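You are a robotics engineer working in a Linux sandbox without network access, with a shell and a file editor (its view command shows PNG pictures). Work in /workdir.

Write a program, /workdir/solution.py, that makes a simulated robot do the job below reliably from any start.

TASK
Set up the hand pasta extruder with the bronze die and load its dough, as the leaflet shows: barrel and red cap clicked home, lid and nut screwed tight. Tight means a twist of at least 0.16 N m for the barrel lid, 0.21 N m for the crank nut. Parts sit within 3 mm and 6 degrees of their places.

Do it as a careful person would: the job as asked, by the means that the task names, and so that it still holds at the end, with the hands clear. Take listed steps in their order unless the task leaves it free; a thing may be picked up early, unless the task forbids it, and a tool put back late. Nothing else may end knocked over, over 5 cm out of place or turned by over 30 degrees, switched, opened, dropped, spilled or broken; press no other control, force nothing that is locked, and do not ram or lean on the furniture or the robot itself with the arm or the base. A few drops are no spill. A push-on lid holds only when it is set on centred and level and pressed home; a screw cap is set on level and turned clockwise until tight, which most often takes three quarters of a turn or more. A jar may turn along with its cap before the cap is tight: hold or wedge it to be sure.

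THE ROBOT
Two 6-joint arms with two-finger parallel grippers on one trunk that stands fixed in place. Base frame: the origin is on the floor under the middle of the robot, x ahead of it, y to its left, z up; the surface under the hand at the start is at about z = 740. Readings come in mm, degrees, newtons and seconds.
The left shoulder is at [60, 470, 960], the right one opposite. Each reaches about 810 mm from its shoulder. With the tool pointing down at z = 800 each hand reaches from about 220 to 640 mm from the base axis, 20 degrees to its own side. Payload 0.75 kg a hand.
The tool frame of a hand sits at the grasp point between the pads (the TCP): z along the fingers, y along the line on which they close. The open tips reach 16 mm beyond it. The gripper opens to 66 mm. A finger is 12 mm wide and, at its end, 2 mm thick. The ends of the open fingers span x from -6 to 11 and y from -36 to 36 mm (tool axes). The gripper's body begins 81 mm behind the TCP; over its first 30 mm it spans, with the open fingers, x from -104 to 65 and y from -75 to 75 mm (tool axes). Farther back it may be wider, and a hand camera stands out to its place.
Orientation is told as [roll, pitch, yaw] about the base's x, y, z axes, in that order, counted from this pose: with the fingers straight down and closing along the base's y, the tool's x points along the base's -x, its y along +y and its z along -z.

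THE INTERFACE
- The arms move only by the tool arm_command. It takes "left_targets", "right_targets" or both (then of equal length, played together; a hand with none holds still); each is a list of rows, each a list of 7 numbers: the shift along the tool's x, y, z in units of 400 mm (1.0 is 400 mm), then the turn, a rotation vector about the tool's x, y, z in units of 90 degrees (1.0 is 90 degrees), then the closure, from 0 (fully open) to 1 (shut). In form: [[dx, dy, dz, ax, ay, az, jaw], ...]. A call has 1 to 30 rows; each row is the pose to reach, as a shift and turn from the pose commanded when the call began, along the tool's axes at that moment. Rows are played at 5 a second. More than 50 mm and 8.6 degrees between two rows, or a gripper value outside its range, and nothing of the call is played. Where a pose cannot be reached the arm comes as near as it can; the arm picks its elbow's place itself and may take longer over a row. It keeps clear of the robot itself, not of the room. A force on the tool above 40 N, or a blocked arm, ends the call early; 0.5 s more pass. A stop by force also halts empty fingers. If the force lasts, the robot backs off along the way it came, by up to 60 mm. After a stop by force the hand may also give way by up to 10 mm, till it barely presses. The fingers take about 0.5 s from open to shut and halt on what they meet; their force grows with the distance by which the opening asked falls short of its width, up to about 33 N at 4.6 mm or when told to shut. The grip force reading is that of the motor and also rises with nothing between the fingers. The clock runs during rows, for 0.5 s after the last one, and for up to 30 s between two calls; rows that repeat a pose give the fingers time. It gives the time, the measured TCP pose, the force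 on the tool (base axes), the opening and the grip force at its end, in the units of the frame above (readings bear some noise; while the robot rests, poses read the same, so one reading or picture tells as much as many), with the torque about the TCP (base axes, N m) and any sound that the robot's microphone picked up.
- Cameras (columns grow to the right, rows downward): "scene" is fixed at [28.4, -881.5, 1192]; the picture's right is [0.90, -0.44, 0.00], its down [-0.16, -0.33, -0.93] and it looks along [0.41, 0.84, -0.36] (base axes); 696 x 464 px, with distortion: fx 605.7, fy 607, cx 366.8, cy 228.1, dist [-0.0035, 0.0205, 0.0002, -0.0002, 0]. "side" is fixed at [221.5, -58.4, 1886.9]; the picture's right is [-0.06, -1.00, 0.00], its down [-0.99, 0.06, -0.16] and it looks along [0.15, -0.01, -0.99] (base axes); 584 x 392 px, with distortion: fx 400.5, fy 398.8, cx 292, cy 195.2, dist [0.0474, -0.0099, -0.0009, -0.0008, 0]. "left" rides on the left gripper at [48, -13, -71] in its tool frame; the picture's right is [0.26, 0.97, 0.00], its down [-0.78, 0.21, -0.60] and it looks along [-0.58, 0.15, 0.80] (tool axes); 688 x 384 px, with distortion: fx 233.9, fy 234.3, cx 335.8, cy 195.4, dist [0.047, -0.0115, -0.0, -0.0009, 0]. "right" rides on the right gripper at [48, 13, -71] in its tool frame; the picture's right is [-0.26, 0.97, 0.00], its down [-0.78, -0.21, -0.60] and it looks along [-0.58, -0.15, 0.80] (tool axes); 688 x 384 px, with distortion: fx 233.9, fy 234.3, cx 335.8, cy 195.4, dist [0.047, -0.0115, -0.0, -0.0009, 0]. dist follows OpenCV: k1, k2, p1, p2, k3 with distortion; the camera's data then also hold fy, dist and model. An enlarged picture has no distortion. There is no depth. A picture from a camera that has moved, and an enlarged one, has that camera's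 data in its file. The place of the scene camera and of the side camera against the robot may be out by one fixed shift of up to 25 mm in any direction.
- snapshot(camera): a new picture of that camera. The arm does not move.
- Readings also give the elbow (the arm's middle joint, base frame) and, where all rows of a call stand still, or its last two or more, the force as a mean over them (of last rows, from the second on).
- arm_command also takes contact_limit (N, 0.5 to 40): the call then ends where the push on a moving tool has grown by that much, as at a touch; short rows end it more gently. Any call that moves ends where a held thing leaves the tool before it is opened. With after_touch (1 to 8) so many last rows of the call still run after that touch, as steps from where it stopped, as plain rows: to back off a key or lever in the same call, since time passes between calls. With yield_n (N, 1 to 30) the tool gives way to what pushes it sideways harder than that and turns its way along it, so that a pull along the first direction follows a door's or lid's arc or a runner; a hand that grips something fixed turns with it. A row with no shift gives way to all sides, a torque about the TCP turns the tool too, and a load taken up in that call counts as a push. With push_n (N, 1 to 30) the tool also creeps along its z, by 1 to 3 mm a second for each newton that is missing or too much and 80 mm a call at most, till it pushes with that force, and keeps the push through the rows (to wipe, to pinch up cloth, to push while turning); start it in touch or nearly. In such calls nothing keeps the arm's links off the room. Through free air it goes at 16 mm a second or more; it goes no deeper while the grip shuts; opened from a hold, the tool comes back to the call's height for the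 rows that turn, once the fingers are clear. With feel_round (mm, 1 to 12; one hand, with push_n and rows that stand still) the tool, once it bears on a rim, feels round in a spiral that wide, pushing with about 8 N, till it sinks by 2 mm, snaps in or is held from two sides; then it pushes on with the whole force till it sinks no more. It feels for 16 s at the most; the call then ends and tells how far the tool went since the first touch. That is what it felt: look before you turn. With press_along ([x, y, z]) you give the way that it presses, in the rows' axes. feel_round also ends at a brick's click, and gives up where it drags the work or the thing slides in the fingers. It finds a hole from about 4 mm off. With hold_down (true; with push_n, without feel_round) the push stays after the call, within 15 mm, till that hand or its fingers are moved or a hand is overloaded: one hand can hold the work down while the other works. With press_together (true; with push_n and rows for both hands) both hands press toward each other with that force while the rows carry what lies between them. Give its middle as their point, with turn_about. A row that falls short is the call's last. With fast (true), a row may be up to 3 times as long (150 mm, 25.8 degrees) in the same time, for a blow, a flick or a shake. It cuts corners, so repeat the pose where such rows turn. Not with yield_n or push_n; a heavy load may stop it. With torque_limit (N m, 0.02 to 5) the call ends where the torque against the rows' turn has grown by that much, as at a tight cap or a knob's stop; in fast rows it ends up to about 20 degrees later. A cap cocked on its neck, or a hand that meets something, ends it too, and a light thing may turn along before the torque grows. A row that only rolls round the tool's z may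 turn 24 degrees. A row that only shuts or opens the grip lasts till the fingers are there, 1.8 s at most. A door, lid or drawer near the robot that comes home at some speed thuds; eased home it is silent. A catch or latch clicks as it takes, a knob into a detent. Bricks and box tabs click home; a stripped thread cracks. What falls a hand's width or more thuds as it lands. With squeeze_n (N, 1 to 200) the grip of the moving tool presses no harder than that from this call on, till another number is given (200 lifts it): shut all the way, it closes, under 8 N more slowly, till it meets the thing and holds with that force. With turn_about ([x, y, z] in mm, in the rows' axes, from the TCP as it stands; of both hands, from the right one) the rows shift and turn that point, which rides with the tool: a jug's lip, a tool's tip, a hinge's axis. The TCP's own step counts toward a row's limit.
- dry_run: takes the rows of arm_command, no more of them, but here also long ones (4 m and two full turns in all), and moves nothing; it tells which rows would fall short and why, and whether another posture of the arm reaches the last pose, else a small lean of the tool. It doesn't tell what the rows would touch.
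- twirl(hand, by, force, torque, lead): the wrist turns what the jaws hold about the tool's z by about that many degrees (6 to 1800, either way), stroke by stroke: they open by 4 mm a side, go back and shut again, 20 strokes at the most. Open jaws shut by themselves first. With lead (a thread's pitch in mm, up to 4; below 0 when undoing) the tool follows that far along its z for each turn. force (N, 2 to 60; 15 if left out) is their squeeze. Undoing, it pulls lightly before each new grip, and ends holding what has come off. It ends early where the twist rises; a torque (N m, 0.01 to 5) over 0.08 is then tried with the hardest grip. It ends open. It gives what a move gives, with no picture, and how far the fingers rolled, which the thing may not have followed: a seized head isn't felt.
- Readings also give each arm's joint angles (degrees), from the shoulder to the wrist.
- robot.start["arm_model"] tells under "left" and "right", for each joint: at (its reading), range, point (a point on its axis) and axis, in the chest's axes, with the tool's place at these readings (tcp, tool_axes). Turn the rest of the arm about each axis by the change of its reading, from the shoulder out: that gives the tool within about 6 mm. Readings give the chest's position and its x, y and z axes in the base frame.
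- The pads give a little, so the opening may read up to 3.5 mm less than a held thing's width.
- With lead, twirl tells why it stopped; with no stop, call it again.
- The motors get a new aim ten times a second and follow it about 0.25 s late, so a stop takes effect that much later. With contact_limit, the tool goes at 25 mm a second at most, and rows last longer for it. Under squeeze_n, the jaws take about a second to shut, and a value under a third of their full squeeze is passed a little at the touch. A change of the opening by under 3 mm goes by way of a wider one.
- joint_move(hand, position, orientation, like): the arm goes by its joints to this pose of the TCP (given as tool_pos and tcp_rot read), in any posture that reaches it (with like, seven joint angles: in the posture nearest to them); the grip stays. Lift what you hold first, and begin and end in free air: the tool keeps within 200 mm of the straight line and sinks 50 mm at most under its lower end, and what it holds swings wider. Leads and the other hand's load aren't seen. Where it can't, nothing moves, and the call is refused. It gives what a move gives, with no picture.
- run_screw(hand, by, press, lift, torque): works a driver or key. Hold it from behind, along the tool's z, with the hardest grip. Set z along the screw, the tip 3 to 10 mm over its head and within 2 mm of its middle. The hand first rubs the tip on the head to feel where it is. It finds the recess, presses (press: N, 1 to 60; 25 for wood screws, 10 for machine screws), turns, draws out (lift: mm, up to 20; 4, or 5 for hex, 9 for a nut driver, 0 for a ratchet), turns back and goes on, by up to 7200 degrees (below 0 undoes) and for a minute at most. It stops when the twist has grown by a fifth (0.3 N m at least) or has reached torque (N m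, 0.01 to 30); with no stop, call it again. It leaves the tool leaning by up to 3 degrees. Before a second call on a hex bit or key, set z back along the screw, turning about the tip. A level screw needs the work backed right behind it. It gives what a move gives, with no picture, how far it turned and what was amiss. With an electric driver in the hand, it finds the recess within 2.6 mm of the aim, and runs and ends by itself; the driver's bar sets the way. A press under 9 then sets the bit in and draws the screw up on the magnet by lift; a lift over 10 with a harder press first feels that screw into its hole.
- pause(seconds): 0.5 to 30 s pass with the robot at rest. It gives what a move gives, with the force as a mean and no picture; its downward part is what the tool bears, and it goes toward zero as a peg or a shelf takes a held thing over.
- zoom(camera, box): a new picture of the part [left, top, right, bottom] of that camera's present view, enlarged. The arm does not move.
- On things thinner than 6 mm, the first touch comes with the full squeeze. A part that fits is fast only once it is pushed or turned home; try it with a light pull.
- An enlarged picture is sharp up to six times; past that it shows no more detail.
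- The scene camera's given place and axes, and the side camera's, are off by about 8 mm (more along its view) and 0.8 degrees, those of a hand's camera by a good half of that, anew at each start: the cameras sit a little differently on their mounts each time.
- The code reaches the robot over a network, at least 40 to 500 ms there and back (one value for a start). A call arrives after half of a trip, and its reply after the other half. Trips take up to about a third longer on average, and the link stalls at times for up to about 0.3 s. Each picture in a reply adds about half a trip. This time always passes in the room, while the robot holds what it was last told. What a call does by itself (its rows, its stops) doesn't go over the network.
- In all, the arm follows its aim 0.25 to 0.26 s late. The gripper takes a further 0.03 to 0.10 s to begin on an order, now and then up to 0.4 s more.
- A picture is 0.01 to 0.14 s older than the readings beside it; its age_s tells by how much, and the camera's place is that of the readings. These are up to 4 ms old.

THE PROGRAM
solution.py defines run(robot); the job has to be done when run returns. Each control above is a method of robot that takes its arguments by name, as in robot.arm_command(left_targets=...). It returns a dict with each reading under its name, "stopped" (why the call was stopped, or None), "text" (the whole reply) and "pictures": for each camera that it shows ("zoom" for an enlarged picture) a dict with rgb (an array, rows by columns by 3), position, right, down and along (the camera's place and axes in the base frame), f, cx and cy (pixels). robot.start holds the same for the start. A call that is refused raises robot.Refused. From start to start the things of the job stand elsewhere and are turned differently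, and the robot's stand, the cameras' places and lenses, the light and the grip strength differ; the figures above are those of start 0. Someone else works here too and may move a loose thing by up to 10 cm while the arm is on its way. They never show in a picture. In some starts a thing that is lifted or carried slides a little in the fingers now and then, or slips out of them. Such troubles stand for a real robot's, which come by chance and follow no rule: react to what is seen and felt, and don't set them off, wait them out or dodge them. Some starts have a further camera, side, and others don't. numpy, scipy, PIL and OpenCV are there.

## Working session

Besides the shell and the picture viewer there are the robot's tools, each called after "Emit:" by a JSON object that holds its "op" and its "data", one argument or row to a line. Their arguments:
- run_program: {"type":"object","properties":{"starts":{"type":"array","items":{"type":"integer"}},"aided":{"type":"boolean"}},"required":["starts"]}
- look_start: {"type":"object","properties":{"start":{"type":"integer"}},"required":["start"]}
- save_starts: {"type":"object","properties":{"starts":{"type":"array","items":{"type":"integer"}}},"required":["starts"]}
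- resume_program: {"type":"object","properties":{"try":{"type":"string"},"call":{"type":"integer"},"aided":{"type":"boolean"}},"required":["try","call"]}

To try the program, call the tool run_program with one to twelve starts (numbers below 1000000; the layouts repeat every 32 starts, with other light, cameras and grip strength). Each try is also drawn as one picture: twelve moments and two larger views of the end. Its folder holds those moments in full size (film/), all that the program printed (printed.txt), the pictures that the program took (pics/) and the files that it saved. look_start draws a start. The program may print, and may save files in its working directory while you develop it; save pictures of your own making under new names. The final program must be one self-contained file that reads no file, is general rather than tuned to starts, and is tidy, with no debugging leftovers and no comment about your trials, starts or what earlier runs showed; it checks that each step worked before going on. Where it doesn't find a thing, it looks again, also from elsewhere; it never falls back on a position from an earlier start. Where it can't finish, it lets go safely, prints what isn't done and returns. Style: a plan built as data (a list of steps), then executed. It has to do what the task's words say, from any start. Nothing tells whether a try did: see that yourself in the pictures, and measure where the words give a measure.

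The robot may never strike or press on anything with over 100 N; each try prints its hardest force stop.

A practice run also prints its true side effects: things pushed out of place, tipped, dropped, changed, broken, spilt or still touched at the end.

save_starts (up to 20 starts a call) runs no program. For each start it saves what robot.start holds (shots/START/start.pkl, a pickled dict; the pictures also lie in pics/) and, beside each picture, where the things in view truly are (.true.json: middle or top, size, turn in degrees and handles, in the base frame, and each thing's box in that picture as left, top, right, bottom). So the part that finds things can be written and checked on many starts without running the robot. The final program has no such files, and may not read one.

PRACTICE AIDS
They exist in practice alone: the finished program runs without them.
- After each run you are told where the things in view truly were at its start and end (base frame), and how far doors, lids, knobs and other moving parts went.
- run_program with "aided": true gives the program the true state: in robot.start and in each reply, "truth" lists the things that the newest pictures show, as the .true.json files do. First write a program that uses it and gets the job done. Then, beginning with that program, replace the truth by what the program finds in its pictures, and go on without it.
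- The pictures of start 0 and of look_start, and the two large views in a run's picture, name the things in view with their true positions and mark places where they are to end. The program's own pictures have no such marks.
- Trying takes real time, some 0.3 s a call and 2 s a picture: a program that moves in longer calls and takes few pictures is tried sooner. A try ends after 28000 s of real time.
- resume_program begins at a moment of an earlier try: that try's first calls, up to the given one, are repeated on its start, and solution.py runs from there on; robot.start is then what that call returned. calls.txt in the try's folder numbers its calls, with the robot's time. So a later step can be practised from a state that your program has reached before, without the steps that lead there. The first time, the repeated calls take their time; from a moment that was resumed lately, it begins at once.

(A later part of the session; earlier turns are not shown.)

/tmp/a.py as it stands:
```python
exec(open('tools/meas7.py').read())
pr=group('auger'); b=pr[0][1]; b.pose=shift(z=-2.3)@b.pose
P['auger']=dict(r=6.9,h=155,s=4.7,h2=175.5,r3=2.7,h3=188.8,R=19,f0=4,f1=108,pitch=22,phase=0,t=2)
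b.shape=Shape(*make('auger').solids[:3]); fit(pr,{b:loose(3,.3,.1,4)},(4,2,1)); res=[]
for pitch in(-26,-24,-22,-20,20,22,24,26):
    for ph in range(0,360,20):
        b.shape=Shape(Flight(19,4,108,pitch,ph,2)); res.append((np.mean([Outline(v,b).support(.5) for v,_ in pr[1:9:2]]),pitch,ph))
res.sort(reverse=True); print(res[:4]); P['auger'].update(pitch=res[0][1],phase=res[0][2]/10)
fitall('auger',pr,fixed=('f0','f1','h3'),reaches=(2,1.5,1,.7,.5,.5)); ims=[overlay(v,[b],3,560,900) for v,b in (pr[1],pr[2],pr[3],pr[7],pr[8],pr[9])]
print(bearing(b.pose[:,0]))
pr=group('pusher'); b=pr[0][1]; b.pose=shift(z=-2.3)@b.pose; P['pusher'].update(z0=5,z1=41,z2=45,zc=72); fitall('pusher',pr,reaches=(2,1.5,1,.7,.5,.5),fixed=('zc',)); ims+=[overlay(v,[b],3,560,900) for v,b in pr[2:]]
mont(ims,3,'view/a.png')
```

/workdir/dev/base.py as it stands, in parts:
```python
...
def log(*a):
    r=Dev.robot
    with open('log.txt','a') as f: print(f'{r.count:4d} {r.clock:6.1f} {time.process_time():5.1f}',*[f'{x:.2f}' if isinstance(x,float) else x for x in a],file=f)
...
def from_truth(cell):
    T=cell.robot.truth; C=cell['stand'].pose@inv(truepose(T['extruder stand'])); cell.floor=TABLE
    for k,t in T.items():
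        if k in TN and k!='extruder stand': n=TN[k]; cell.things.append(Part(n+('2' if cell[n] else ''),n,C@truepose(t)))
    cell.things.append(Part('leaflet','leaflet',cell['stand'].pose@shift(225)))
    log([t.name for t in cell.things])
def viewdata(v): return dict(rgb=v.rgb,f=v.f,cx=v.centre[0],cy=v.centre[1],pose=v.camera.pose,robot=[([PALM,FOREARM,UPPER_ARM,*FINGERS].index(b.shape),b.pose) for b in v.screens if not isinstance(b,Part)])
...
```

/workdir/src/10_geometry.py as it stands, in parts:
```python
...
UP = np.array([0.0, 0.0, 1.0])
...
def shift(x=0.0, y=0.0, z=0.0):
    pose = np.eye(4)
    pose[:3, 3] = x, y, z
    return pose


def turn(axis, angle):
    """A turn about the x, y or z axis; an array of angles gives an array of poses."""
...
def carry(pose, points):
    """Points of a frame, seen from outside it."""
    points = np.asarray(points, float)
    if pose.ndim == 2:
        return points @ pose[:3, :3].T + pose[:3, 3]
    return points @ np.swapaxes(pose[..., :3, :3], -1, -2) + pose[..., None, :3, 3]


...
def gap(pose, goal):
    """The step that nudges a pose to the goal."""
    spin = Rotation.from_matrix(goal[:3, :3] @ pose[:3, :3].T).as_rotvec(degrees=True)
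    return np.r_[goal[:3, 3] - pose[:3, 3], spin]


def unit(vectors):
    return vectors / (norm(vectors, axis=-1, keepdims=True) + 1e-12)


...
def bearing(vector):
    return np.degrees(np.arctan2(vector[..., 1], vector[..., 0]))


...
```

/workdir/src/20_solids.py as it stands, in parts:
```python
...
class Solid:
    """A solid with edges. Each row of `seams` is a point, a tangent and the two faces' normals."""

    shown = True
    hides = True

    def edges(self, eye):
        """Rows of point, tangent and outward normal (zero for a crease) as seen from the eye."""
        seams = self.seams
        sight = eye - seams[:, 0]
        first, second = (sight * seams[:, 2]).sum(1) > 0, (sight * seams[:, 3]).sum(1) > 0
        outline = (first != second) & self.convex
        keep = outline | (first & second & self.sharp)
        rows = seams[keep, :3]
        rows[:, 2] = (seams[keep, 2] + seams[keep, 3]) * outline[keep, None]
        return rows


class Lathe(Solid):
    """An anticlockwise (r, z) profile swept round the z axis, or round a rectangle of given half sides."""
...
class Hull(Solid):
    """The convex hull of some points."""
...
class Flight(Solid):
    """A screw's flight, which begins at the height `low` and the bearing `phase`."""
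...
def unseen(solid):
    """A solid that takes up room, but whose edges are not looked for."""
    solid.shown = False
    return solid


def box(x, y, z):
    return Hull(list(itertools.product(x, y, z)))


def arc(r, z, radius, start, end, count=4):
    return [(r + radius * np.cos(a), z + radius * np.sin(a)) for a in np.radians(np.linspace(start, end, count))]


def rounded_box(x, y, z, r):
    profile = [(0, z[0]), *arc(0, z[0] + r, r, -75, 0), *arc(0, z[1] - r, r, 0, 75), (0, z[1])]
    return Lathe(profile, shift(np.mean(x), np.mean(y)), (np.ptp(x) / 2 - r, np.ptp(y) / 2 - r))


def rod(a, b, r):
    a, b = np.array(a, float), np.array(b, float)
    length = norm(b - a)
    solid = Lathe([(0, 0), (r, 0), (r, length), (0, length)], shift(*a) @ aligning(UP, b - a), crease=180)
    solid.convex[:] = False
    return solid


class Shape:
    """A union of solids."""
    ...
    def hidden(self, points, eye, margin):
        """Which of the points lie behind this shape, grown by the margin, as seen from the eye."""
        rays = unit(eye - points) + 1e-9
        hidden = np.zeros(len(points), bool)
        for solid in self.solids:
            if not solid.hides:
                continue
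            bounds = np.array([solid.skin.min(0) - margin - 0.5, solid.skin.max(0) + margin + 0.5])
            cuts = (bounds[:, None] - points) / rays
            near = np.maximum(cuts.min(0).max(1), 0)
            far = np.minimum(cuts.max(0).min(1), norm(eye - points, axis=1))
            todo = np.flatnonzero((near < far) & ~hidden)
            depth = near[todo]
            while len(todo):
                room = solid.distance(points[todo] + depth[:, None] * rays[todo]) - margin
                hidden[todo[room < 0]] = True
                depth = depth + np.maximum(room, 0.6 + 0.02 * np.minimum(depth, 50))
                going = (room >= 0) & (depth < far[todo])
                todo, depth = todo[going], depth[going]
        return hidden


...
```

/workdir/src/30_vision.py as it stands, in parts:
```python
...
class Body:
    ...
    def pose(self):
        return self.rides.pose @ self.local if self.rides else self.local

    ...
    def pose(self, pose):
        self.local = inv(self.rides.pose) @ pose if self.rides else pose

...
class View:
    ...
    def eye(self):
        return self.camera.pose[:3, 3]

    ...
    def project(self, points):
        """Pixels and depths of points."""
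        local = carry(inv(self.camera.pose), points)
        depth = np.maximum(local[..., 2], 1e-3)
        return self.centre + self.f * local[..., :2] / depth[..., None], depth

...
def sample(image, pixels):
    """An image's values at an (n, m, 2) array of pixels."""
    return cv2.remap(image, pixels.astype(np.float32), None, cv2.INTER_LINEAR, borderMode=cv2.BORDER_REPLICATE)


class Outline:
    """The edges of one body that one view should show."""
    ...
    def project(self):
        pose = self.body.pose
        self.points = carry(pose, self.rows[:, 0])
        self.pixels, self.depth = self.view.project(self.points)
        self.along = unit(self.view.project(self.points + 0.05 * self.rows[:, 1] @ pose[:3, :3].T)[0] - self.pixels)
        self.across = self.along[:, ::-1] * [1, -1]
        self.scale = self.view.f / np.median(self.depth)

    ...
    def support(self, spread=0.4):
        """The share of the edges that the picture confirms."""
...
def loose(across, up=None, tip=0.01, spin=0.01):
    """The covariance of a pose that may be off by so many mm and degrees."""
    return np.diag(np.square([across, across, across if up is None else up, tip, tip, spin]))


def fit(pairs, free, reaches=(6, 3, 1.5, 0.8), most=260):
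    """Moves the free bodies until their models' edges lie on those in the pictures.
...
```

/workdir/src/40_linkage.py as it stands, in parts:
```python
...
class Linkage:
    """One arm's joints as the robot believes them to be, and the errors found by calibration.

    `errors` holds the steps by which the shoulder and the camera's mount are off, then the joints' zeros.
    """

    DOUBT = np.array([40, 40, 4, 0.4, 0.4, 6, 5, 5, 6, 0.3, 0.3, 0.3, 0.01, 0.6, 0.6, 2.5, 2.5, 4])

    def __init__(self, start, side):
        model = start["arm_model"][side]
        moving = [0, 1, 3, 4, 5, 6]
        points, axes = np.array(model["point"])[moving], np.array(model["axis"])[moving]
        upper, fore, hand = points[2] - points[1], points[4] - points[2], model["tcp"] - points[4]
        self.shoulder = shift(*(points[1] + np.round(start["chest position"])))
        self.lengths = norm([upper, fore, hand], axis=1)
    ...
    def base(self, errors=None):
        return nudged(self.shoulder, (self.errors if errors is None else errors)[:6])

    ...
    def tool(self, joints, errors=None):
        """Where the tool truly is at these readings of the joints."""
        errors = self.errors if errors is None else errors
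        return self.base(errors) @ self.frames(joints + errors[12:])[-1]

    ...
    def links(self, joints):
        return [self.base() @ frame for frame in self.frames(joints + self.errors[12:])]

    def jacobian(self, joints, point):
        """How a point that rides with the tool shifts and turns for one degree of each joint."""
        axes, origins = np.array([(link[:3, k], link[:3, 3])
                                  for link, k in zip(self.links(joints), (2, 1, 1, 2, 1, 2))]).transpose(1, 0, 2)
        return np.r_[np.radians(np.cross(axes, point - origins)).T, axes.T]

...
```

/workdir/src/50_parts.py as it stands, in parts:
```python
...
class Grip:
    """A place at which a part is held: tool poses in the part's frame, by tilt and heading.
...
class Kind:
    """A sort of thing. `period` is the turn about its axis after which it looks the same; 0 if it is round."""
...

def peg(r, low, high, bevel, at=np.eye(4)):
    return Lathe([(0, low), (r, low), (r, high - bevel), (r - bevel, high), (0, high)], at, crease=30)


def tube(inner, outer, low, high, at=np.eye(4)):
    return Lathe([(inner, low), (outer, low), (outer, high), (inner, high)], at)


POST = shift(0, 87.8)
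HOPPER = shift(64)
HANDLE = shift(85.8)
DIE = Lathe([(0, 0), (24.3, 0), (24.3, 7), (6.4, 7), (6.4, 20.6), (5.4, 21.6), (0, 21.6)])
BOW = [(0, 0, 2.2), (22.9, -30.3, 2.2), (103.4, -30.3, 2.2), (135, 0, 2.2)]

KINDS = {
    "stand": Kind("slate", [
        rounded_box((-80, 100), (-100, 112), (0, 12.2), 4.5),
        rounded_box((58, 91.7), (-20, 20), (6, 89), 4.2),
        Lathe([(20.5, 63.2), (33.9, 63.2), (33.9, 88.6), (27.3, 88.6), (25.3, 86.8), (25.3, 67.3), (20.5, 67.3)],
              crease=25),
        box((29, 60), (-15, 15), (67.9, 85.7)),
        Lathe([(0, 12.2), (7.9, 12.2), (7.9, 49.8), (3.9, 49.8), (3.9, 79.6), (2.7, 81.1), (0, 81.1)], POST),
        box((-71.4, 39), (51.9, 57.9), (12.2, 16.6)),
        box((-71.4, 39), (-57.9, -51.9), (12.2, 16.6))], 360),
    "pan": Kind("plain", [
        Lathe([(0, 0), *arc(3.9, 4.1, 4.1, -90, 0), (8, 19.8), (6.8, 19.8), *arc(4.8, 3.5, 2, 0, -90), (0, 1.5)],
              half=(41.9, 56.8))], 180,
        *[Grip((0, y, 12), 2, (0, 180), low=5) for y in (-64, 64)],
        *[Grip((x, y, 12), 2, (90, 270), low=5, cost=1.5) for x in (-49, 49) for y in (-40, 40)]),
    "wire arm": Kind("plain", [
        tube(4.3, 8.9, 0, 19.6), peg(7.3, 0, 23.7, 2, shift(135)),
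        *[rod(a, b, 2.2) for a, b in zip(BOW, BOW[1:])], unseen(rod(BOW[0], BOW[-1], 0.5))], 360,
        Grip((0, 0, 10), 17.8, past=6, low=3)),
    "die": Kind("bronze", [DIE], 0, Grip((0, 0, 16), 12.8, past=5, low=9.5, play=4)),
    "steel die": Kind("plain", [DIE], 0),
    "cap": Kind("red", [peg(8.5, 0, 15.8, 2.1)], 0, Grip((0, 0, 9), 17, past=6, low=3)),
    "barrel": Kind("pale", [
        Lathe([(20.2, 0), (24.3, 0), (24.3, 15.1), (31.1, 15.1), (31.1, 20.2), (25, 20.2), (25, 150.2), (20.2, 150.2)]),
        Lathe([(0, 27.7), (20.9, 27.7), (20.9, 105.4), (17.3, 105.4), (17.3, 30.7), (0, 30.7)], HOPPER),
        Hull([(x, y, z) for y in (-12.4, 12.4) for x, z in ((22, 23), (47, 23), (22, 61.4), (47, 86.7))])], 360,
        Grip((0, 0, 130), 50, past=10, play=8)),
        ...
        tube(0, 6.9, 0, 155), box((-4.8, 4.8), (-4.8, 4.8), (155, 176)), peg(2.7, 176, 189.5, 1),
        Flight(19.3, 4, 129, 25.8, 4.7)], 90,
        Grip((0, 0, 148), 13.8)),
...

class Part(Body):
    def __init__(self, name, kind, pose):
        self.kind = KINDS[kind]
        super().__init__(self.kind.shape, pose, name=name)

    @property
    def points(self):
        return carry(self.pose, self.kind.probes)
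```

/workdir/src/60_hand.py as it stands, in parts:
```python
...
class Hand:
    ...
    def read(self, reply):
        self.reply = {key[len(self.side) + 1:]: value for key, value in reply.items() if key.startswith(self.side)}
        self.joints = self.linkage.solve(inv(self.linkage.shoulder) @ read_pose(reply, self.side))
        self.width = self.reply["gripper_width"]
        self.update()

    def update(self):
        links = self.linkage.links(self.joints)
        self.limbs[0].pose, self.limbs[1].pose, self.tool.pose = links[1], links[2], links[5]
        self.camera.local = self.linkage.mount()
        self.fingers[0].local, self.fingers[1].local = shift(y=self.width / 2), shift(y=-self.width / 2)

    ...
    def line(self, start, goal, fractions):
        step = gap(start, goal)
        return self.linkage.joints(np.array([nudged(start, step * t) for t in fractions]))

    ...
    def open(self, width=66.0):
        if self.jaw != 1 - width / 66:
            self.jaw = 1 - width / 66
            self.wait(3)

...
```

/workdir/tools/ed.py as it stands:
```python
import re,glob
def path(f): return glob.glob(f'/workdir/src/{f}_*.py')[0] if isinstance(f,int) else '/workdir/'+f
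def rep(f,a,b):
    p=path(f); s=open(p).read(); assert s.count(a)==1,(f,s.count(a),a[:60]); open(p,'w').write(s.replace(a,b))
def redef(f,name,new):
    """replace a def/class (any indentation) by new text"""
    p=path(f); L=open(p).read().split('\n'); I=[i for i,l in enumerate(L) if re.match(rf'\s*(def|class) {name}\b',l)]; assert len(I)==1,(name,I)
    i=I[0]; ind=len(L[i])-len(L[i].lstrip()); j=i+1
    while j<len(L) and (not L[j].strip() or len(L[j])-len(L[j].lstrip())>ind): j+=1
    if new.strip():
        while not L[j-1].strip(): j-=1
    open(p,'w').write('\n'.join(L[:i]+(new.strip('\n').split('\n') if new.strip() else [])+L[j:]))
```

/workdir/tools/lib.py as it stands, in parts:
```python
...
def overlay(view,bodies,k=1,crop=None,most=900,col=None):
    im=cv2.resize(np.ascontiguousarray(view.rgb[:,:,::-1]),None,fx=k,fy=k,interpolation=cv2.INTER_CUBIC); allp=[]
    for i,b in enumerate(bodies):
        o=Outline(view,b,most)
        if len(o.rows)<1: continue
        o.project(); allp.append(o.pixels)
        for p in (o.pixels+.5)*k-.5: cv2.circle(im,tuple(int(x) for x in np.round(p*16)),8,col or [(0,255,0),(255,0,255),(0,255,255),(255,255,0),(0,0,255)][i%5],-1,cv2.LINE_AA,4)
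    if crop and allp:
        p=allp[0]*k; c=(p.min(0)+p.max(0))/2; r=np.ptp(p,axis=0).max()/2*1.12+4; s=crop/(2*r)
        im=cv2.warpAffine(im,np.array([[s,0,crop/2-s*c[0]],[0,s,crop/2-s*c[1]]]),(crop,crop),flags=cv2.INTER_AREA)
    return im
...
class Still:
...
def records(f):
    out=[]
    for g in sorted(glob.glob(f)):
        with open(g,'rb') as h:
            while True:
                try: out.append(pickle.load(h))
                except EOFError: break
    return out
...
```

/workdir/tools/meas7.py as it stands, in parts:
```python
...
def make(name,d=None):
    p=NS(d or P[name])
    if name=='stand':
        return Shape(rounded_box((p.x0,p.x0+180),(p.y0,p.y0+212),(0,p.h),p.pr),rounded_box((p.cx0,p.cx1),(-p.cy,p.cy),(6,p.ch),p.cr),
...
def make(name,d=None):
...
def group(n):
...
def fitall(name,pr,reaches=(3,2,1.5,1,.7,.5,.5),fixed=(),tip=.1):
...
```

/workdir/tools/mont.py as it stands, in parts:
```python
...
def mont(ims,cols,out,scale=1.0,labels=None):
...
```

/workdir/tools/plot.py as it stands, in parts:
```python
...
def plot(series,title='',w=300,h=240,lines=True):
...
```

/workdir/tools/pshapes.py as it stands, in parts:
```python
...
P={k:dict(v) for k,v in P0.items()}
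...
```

View /workdir/view/a.png

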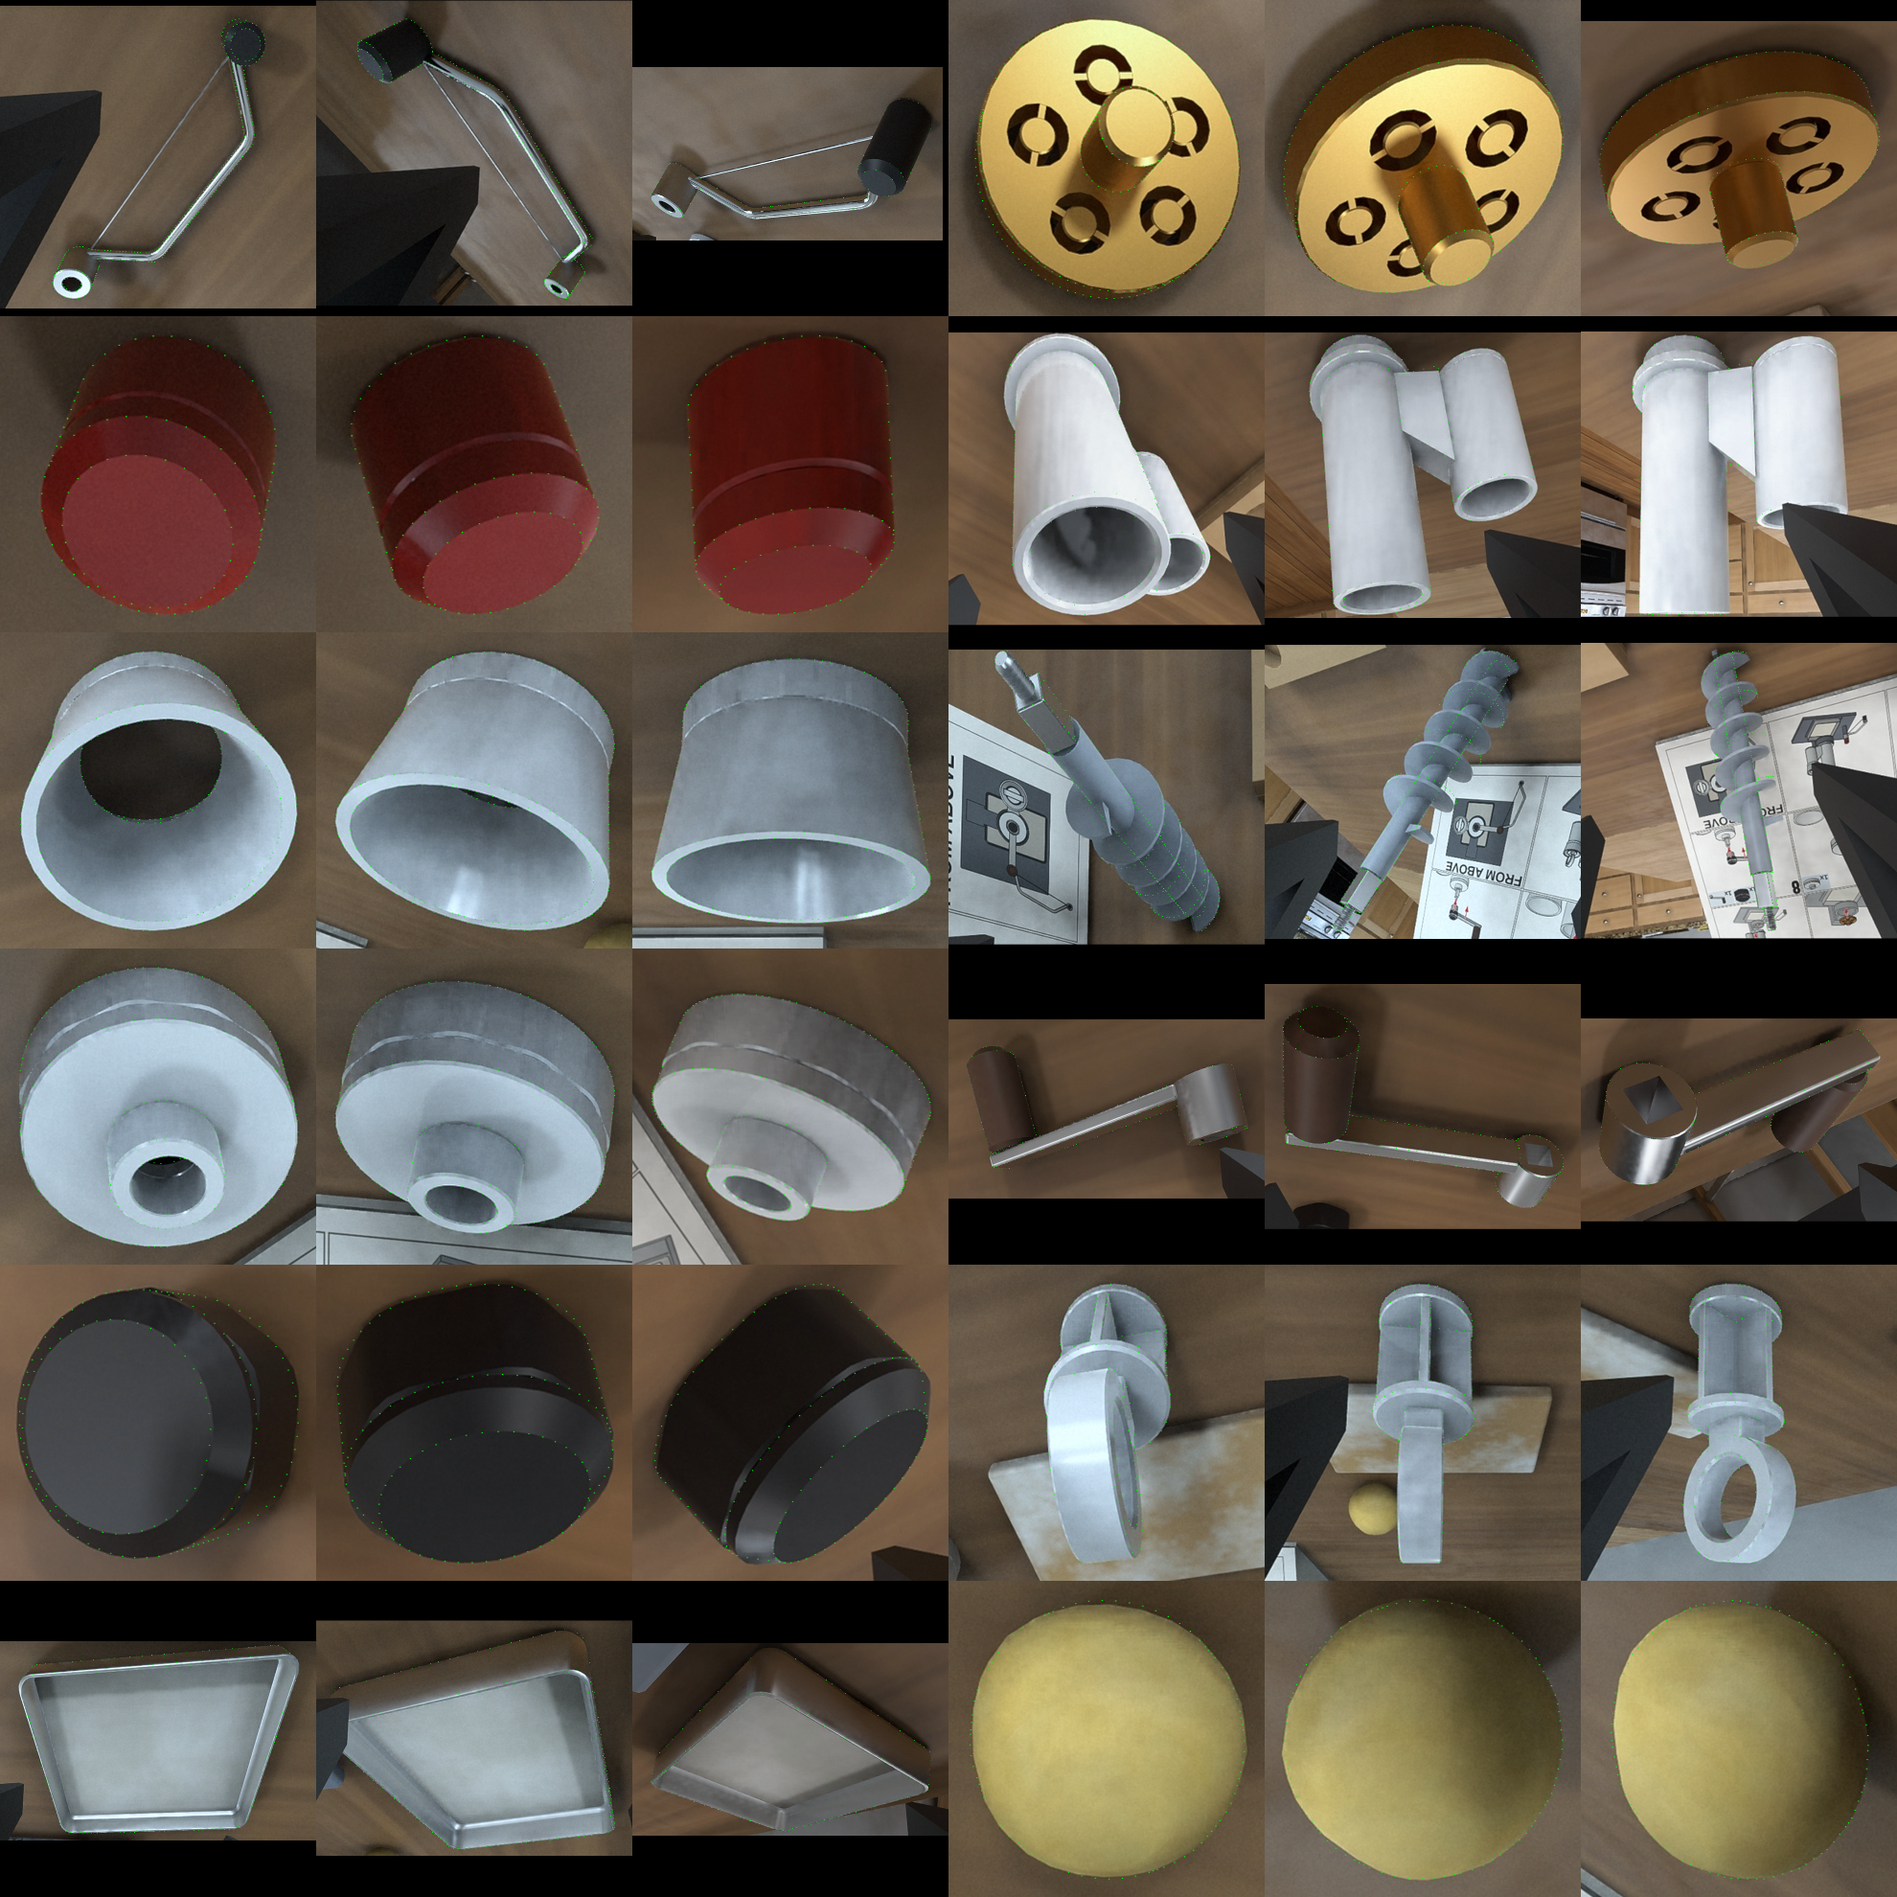

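```bash
cd /workdir && rm view/a.png; sed -i 's/Flight(19.3, 4, 129, 25.8, 4.7)/Flight(19.3, 4, 129, 25.8, 4.7, 2)/' src/50_parts.py && sed -i 's/3,560,900/3,450,900/g' /tmp/a.py && sed -i 's/np.round(p\*16)),8,col/np.round(p*16)),16,col/' tools/lib.py && python3 /tmp/a.py
```

```text
[(np.float64(0.6903620362281799), 24, 340), (np.float64(0.5982588827610016), 24, 0), (np.float64(0.5229896903038025), 24, 320), (np.float64(0.5089165344834328), 26, 40)]
auger 10 r=7.0 h=155.1 s=4.6 h2=175.6 r3=2.7 R=19.4 pitch=24.3 phase=36.2 t=0.6 z 737.3 [-0.06  0.01 57.3 ] [0.73 0.69 0.69 0.7  0.74 0.71 0.72 0.71 0.67 0.67]
102.81449583979594
pusher 5 R=16.1 z0=5.6 z1=40.5 z2=44.7 Ro=20.7 Ri=14.5 t=5.9 nw=8.0 z 737.2 [-0.02 -0.54 57.3 ] [0.84 0.83 0.81 0.79 0.83]
```

View /workdir/view/a.png

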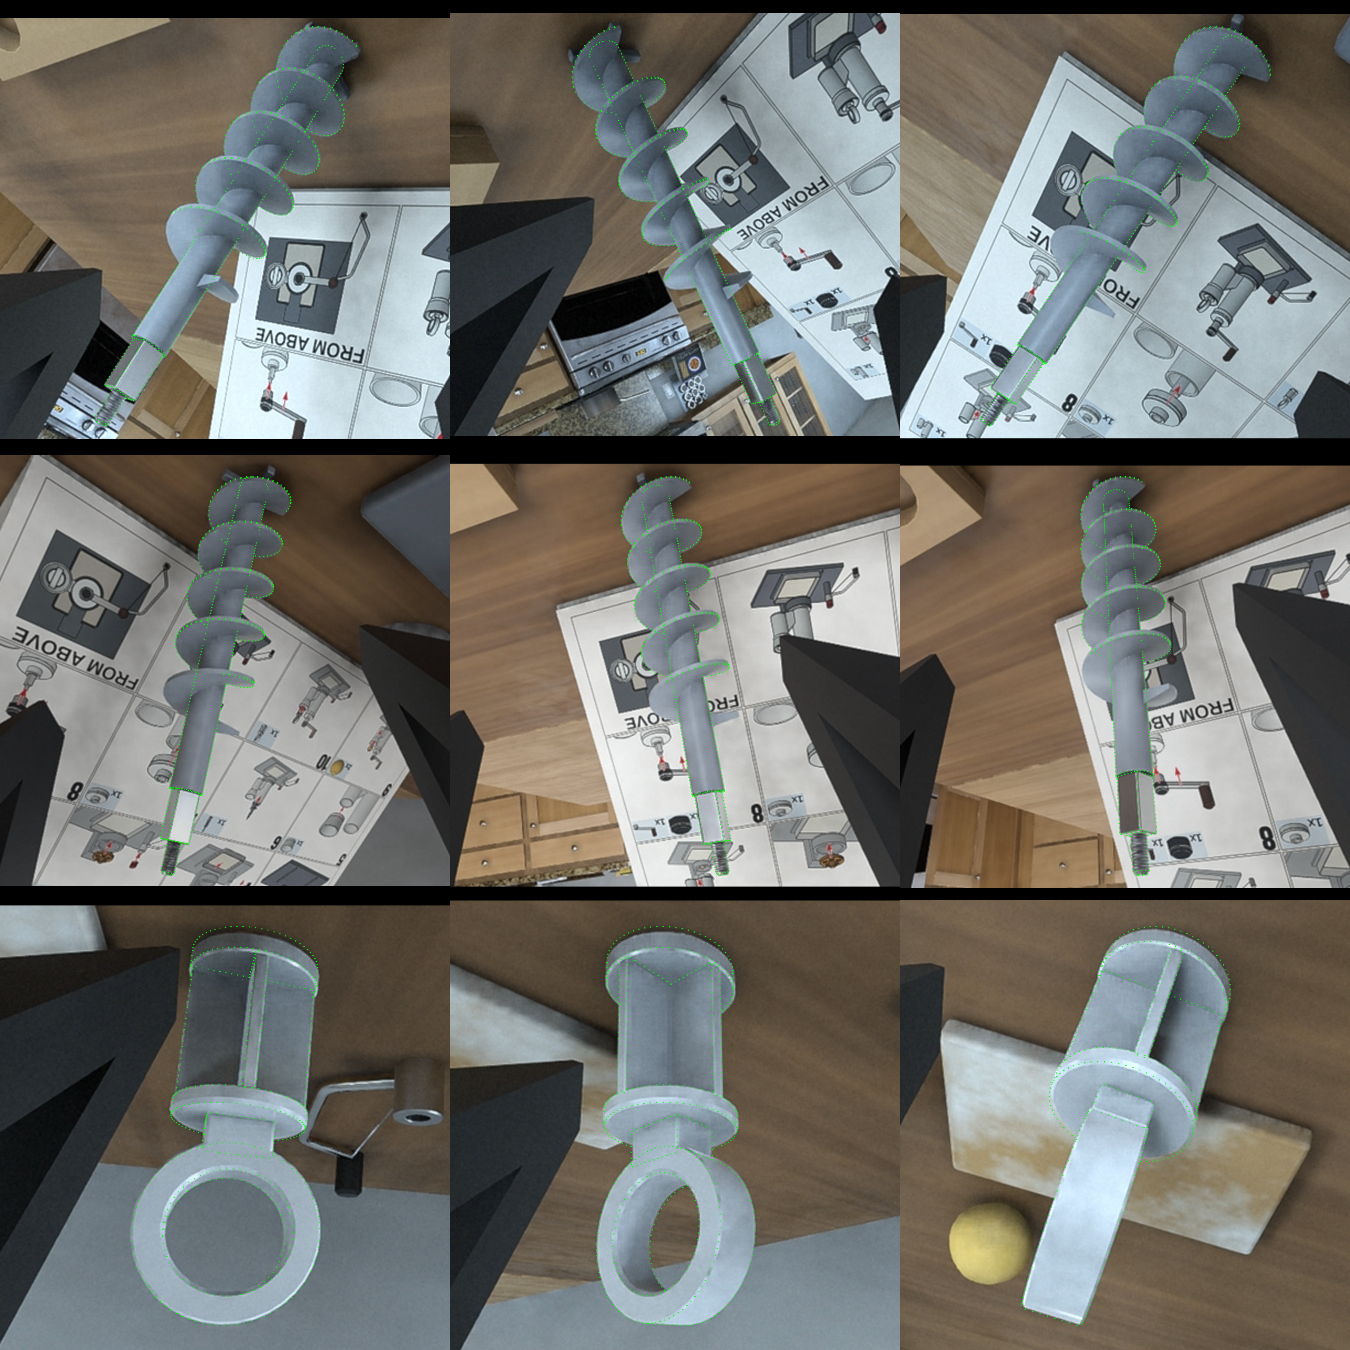

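```bash
cd /workdir && cat > /tmp/a.py <<'E'
exec(open('tools/meas7.py').read())
pr=group('auger'); b=pr[0][1]; b.pose=shift(z=-2.7)@b.pose
P['auger'].update(t=2,f1=108); fitall('auger',pr,fixed=('f0','f1','h3','t'),reaches=(1.5,1,.7,.5,.5,.4)); print(bearing(b.pose[:,0]))
fitall('auger',pr,fixed=('f0','f1','h3'),reaches=(.5,.5,.4,.4)); print(bearing(b.pose[:,0]),bearing(ST['things'][0]['pose'][:,0]))
E
python3 /tmp/a.py
cat > /tmp/e.py <<'E'
exec(open('tools/ed.py').read())
s=open(path(50)).read()
a=s.index('def peg('); b=s.index('class Part(')
s=s[:a]+'''def peg(r, low, high, bevel, at=np.eye(4)):
    return Lathe([(0, low), (r, low), (r, high - bevel), (r - bevel, high), (0, high)], at)


def tube(inner, outer, low, high, at=np.eye(4)):
    return Lathe([(inner, low), (outer, low), (outer, high), (inner, high)], at)


POST = shift(0, 87.9)
HOPPER = shift(64)
HANDLE = shift(85.8)
DIE = Lathe([(0, 0), (23.8, 0), (24.4, 0.6), (24.4, 7.4), (6.4, 7.8), (6.4, 20.7), (5.3, 21.8), (0, 21.8)])
BOW = [(6.6, 0, 2.1), (24.2, -30, 2.1), (103.7, -30, 2.1), (131, 0, 2.1)]

KINDS = {
    "stand": Kind("slate", [
        rounded_box((-80, 100), (-100, 112), (2.7, 14.6), 4.5),
        rounded_box((58, 91.6), (-19.9, 19.9), (9, 91.1), 3.9),
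        Lathe([(20.6, 65.7), (33.9, 65.7), (33.9, 91), (26.7, 91), (25.5, 90.4), (25.5, 69.4), (20.6, 69.4)]),
        box((29, 60), (-14.9, 14.9), (69.9, 88.6)),
        Lathe([(0, 14.6), (7.9, 14.6), (7.9, 52.2), (4, 52.2), (4, 82.3), (3, 83.3), (0, 83.3)], POST),
        box((-71.4, 49.7), (52, 57.8), (14.6, 19.1)),
        box((-71.4, 49.7), (-57.8, -52), (14.6, 19.1))], 360),
    "pan": Kind("plain", [
        Lathe([(0, 0), *arc(3.9, 4.3, 4.3, -90, 0), (8.2, 20), (7, 20), *arc(5, 3.5, 2, 0, -90), (0, 1.5)],
              half=(41.8, 56.7))], 180,
        *[Grip((0, y, 12), 2, (0, 180), low=5) for y in (-64, 64)],
        *[Grip((x, y, 12), 2, (90, 270), low=5, cost=1.5) for x in (-49, 49) for y in (-40, 40)]),
    "wire arm": Kind("plain", [
        tube(4.3, 8.9, 0.4, 19.7), peg(7.4, 0.2, 23.8, 2, shift(134.6)),
        *[rod(a, b, 2.3) for a, b in zip(BOW, BOW[1:])], unseen(rod(BOW[0], BOW[-1], 0.5))], 360,
        Grip((0, 0, 10), 17.8, past=6, low=3)),
    "die": Kind("bronze", [DIE], 0, Grip((0, 0, 16), 12.8, past=5, low=10, play=4)),
    "steel die": Kind("plain", [DIE], 0),
    "cap": Kind("red", [peg(8.4, 0.4, 16.1, 2)], 0, Grip((0, 0, 9), 17, past=6, low=3)),
    "barrel": Kind("pale", [
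        Lathe([(20.2, 0), (24, 0), (24.9, 0.9), (24.9, 15.2), (31.1, 15.2), (31.1, 20.3), (25, 20.3), (25, 150),
               (20.2, 150)]),
        Lathe([(0, 27), (20.8, 27), (20.8, 105), (17.3, 105), (17.3, 30), (0, 30)], HOPPER),
        Hull([(x, y, z) for y in (-12.3, 12.3) for x, z in ((22, 22.8), (47, 22.8), (22, 60.6), (47, 86.2))])], 360,
        Grip((0, 0, 130), 50, past=10, play=8)),
    "funnel": Kind("pale", [
        Lathe([(21.6, 0.4), (24.6, 0.4), (24.6, 8), (29.6, 36), (26.4, 36), (17.4, 8), (21.6, 8)], crease=60)], 0,
        Grip((0, 0, 34), 57, past=10)),
    "auger": Kind("plain", [
        tube(0, 7, 0, 155.1), box((-4.7, 4.7), (-4.7, 4.7), (155.1, 175.6)), peg(2.7, 175.6, 188.8, 1),
        Flight(19.3, 4, 108, 24.2, 0, 2), unseen(Flight(19.3, 124, 127, 24.2, -15, 2))], 90,
        Grip((0, 0, 148), 14)),
    "lid": Kind("pale", [
        Lathe([(26, 0.5), (29.5, 0.5), (29.5, 17.6), (11.9, 17.8), (11.9, 29.7), (7.7, 29.7), (7.7, 13), (26, 13)])], 0,
        Grip((0, 0, 24), 23.8, past=5, low=20)),
    "crank": Kind("plain", [
        tube(0, 10.9, 0, 21.6), box((8, 95.2), (-6.4, 6.4), (16, 21.7)),
        Lathe([(0, 21.7), (9.4, 21.7), (10.9, 23.7), (10.9, 61.7), (6.9, 65.7), (0, 65.7)], HANDLE)], 360,
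        Grip((85.8, 0, 42), 21.8)),
    "nut": Kind("black", [Lathe([(0, 0.4), (14.1, 0.4), (14.1, 13.4), (11, 18), (0, 18)], crease=30)], 0,
                Grip((0, 0, 9), 28, past=6, low=3)),
    "ball": Kind("yellow", [Lathe([(0, 0), *arc(0, 15.3, 15.5, -75, 75, 11), (0, 30.6)])], 0,
                 Grip((0, 0, 15), 31, past=4, squeeze=8, play=4)),
    "pusher": Kind("pale", [
        Lathe([(0, 0), (14.6, 0), (16.1, 1.5), (16.1, 5.6), (0, 5.6)]), tube(0, 16.1, 40.5, 44.7),
        box((-15.5, 15.5), (-1.5, 1.5), (5.6, 40.5)), box((-1.5, 1.5), (-15.5, 15.5), (5.6, 40.5)),
        box((-6, 6), (-8, 8), (44.7, 54)), tube(14.4, 20.7, -5.9, 5.9, shift(z=72) @ turn("y", 90))], 180,
        Grip((0, 0, 88), 12, (90, 270), past=10), Grip((0, 0, 72), 41.4, (0, 180), cost=1)),
    "board": Kind("floury", [box((-55, 55), (-35, 35), (0, 8))], 180),
    "block": Kind("beech", [box((-85, 85), (-38, 38), (0, 20))], 180),
    "leaflet": Kind("plain", [Hull([(x, y, z) for y in (-230, 230) for x, z in ((0, 0), (150, 266), (300, 0))], 6)], 360),
    "wall": Kind("plain", [Hull(list(itertools.product((-700, 700), (0, 100), (0, 900))), 200)], 360),
}


'''+s[b:]
open(path(50),'w').write(s)
rep(20,'''            if not solid.hides:
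                continue
''','')
rep(20,'    hides = True\n','')
rep(40,'[40, 40, 4, 0.4, 0.4, 6,','[40, 40, 4, 0.8, 0.8, 6,')
rep('dev/base.py',"    log([t.name for t in cell.things])","    cell.things.append(Part('wall','wall',cell['stand'].pose@shift(0,690)))")
E
python3 /tmp/e.py
```

```text
auger 10 r=7.1 h=154.6 s=4.7 h2=175.4 r3=2.7 R=19.5 pitch=24.9 phase=40.5 z 736.8 [-0.2  -0.24 57.3 ] [0.82 0.7  0.69 0.71 0.7  0.81 0.71 0.72 0.68 0.68]
102.75360278432824
auger 10 r=7.1 h=154.3 s=4.7 h2=175.4 r3=2.7 R=19.8 pitch=25.4 phase=44.2 t=1.9 z 736.2 [-0.28 -0.4  57.3 ] [0.83 0.73 0.67 0.67 0.73 0.79 0.72 0.72 0.71 0.72]
103.09320660534446 0.25470817434682896
```

```bash
cd /workdir && cat > /tmp/a.py <<'E'
exec(open('tools/lib.py').read())
M=records('runs/015_start0/moves.pkl'); L=Linkage(Still(0).start,'left'); ims=[]
for side in('left','right'):
    m=[x for x in M if x[0]==side]; q=np.array([x[2][-1] for x in m]); w=np.array([x[4] for x in m]); aim=np.array([x[5] for x in m]); rest=np.array([x[6] for x in m]); got=np.array([x[7] for x in m])
    print(side,len(m),'err sd',(got-q).std(0),'tool',np.array([gap(L.tool(a),L.tool(b)) for a,b in zip(q,got)]).std(0),'trim',m[-1][10].T)
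    # gravity torque regressors: masses at elbow, wrist, tool point, camera offset
    F=[]
    for a in q:
        l=L.links(a); r=[]
        for k,pt in((2,l[2][:3,3]),(3,l[3][:3,3]),(6,carry(l[5],[0,0,-100]))):
            J=-L.jacobian(a,pt)[2]*57.3/1000; J[k:]=0; r.append(J)
        F.append(r)
    F=np.array(F)
    for j in range(6):
        g=(F[:,0,j]*.35+F[:,1,j]*.25+F[:,2,j]*.4); y=(got-aim)[:,j]; X=np.c_[np.ones(len(y)),g,-w[:,j],-w[:,j]*np.abs(g)]; c=np.linalg.lstsq(X,y,rcond=1e-4)[0]
        print(j,c,'res',(y-X@c).std().round(2)); ims.append(plot([(g[w[:,j]==s]+1e-4*q[w[:,j]==s,j]*(j in(0,5)),y[w[:,j]==s]) for s in(-1,1)],f'{side} j{j}',lines=False))
mont(ims,6,'view/a.png')
E
python3 /tmp/a.py
```

```text
left 63 err sd [0.12 0.19 0.28 0.35 0.25 0.31] tool [0.9  0.95 1.64 0.18 0.21 0.17] trim [[-0.05 -0.02 -0.09  0.12 -0.11 -0.06]
 [ 0.01  0.03 -0.05  0.14 -0.12  0.2 ]]
0 [-0.01  0.    0.3   0.  ] res 0.11
1 [ 0.02  3.12 -0.06  1.97] res 0.18
2 [-0.29  4.14  0.15  0.64] res 0.26
3 [-0.03 12.26  0.32 -4.27] res 0.3
4 [ 0.03  5.23  0.02 -2.86] res 0.22
5 [-0.01  0.    0.33  0.  ] res 0.29
right 58 err sd [0.19 0.18 0.35 0.43 0.31 0.42] tool [1.4  1.18 1.13 0.27 0.22 0.18] trim [[ 0.08 -0.14  0.    0.37 -0.14  0.04]
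 [-0.08 -0.04  0.01  0.25  0.05  0.25]]
0 [0.06 0.   0.21 0.  ] res 0.18
1 [-0.37  4.03  0.27  1.19] res 0.16
2 [ 0.56 -1.19  0.69 -2.21] res 0.28
3 [ 0.3  18.69  0.39 -9.21] res 0.31
4 [ 0.19 15.94  0.09  0.77] res 0.19
5 [0.04 0.   0.46 0.  ] res 0.39
```

View /workdir/view/a.png

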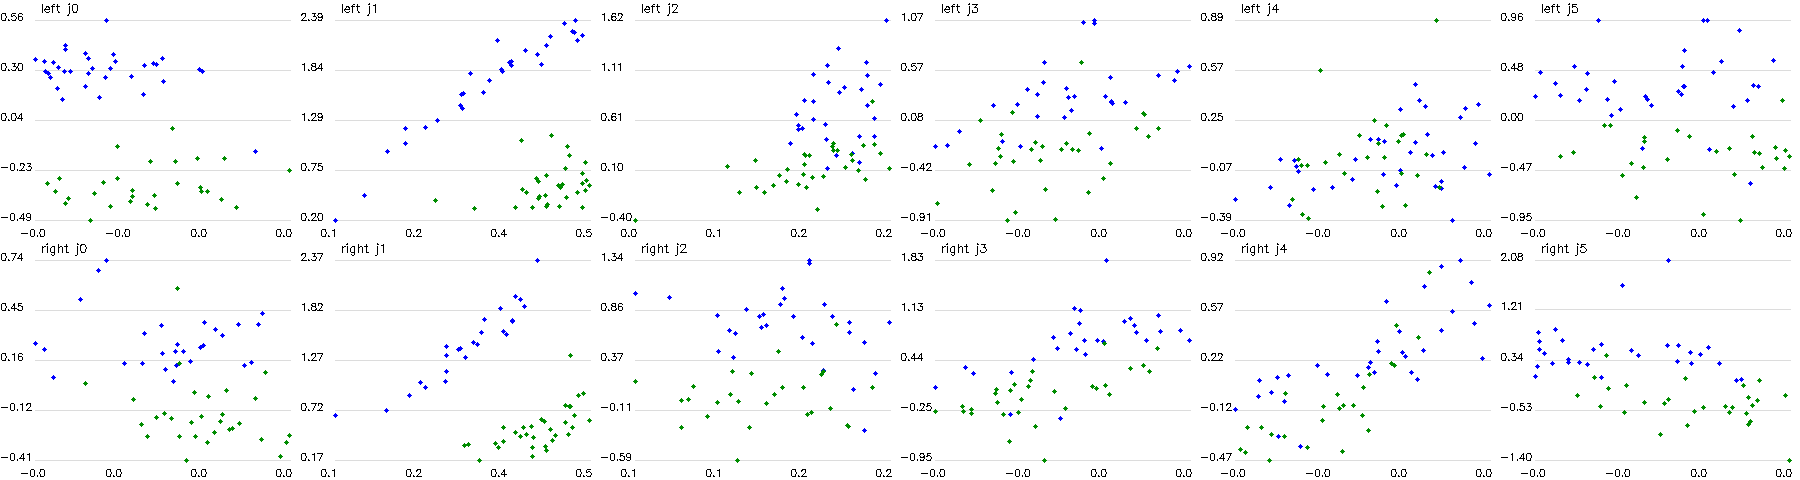

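```bash
cd /workdir && cat > /tmp/a.py <<'E'
exec(open('tools/meas7.py').read())
pr=group('auger'); b=pr[0][1]; b.pose=shift(z=-2.7)@b.pose
P['auger'].update(t=2,f1=108,h=155.1); b.shape=Shape(*make('auger').solids[:3]); fit(pr,{b:loose(3,.3,.1,4)},(4,2,1)); res=[]
for pitch in(25,26,27):
    for ph in range(0,360,12):
        b.shape=Shape(Flight(19.3,4,108,pitch,ph,2)); res.append((round(np.mean([Outline(v,b).support(.3) for v,_ in pr[1:9:2]]),2),pitch,ph))
res.sort(reverse=True); print(res[:6]); P['auger'].update(pitch=res[0][1],phase=res[0][2]/10)
fitall('auger',pr,fixed=('f0','f1','h3'),reaches=(.7,.5,.5,.4,.4)); print(bearing(b.pose[:,0]))
mont([overlay(v,[b],3,600,900) for v,b in (pr[2],pr[3])],2,'view/a.png')
E
python3 /tmp/a.py
```

```text
[(np.float64(0.47), 25, 0), (np.float64(0.45), 25, 12), (np.float64(0.43), 25, 24), (np.float64(0.42), 26, 72), (np.float64(0.42), 26, 48), (np.float64(0.42), 25, 348)]
auger 10 r=7.0 h=154.9 s=4.6 h2=175.5 r3=2.7 R=19.5 pitch=25.1 phase=3.2 t=1.3 z 737.0 [-0.18 -0.26 57.3 ] [0.79 0.71 0.68 0.71 0.73 0.8  0.74 0.69 0.64 0.72]
103.21131934458565
```

View /workdir/view/a.png

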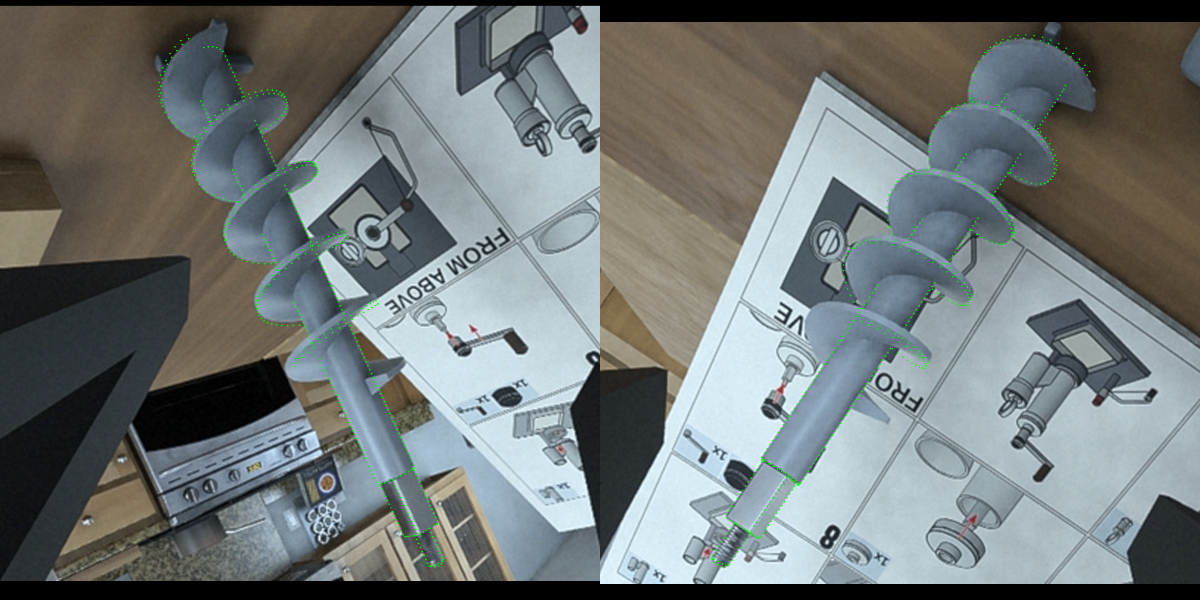

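```bash
cd /workdir && cat > /tmp/a.py <<'E'
exec(open('tools/meas7.py').read())
pr=group('auger'); b=pr[0][1]; b.pose=shift(z=-2.7)@b.pose
b.shape=make('auger'); fit(pr,{b:loose(3,.3,.05,4)},(4,2,1))
for v,_ in pr: fit([(v,b)],{v.camera:loose(.5,.5,.1,.1)},(1,.6))
th,z=np.meshgrid(np.arange(0,360,.5),np.arange(135,-5,-.2)); Pn=np.stack([np.cos(np.radians(th)),np.sin(np.radians(th)),0*z],-1); X=carry(b.pose,Pn*19.1+UP*z[...,None]); acc=0; W=0
for v,_ in pr:
    im=sample(v.rgb,v.project(X)[0]).astype(float); w=np.maximum((unit(v.eye-X)*(Pn@b.pose[:3,:3].T)).sum(-1)+.3,1e-2)**14; acc=acc+im*w[...,None]; W=W+w[...,None]
im=np.ascontiguousarray(np.uint8(acc/W)[...,::-1])
for k in range(0,135,10): cv2.line(im,(0,(135-k)*5),(720,(135-k)*5),(0,200,0),1); cv2.putText(im,str(k),(0,(135-k)*5-2),0,.4,(0,0,255))
for k in(90,180,270): cv2.line(im,(2*k,0),(2*k,700),(0,200,0),1)
cv2.imwrite('view/a.png',im)
E
python3 /tmp/a.py
```

```text
(no output)
```

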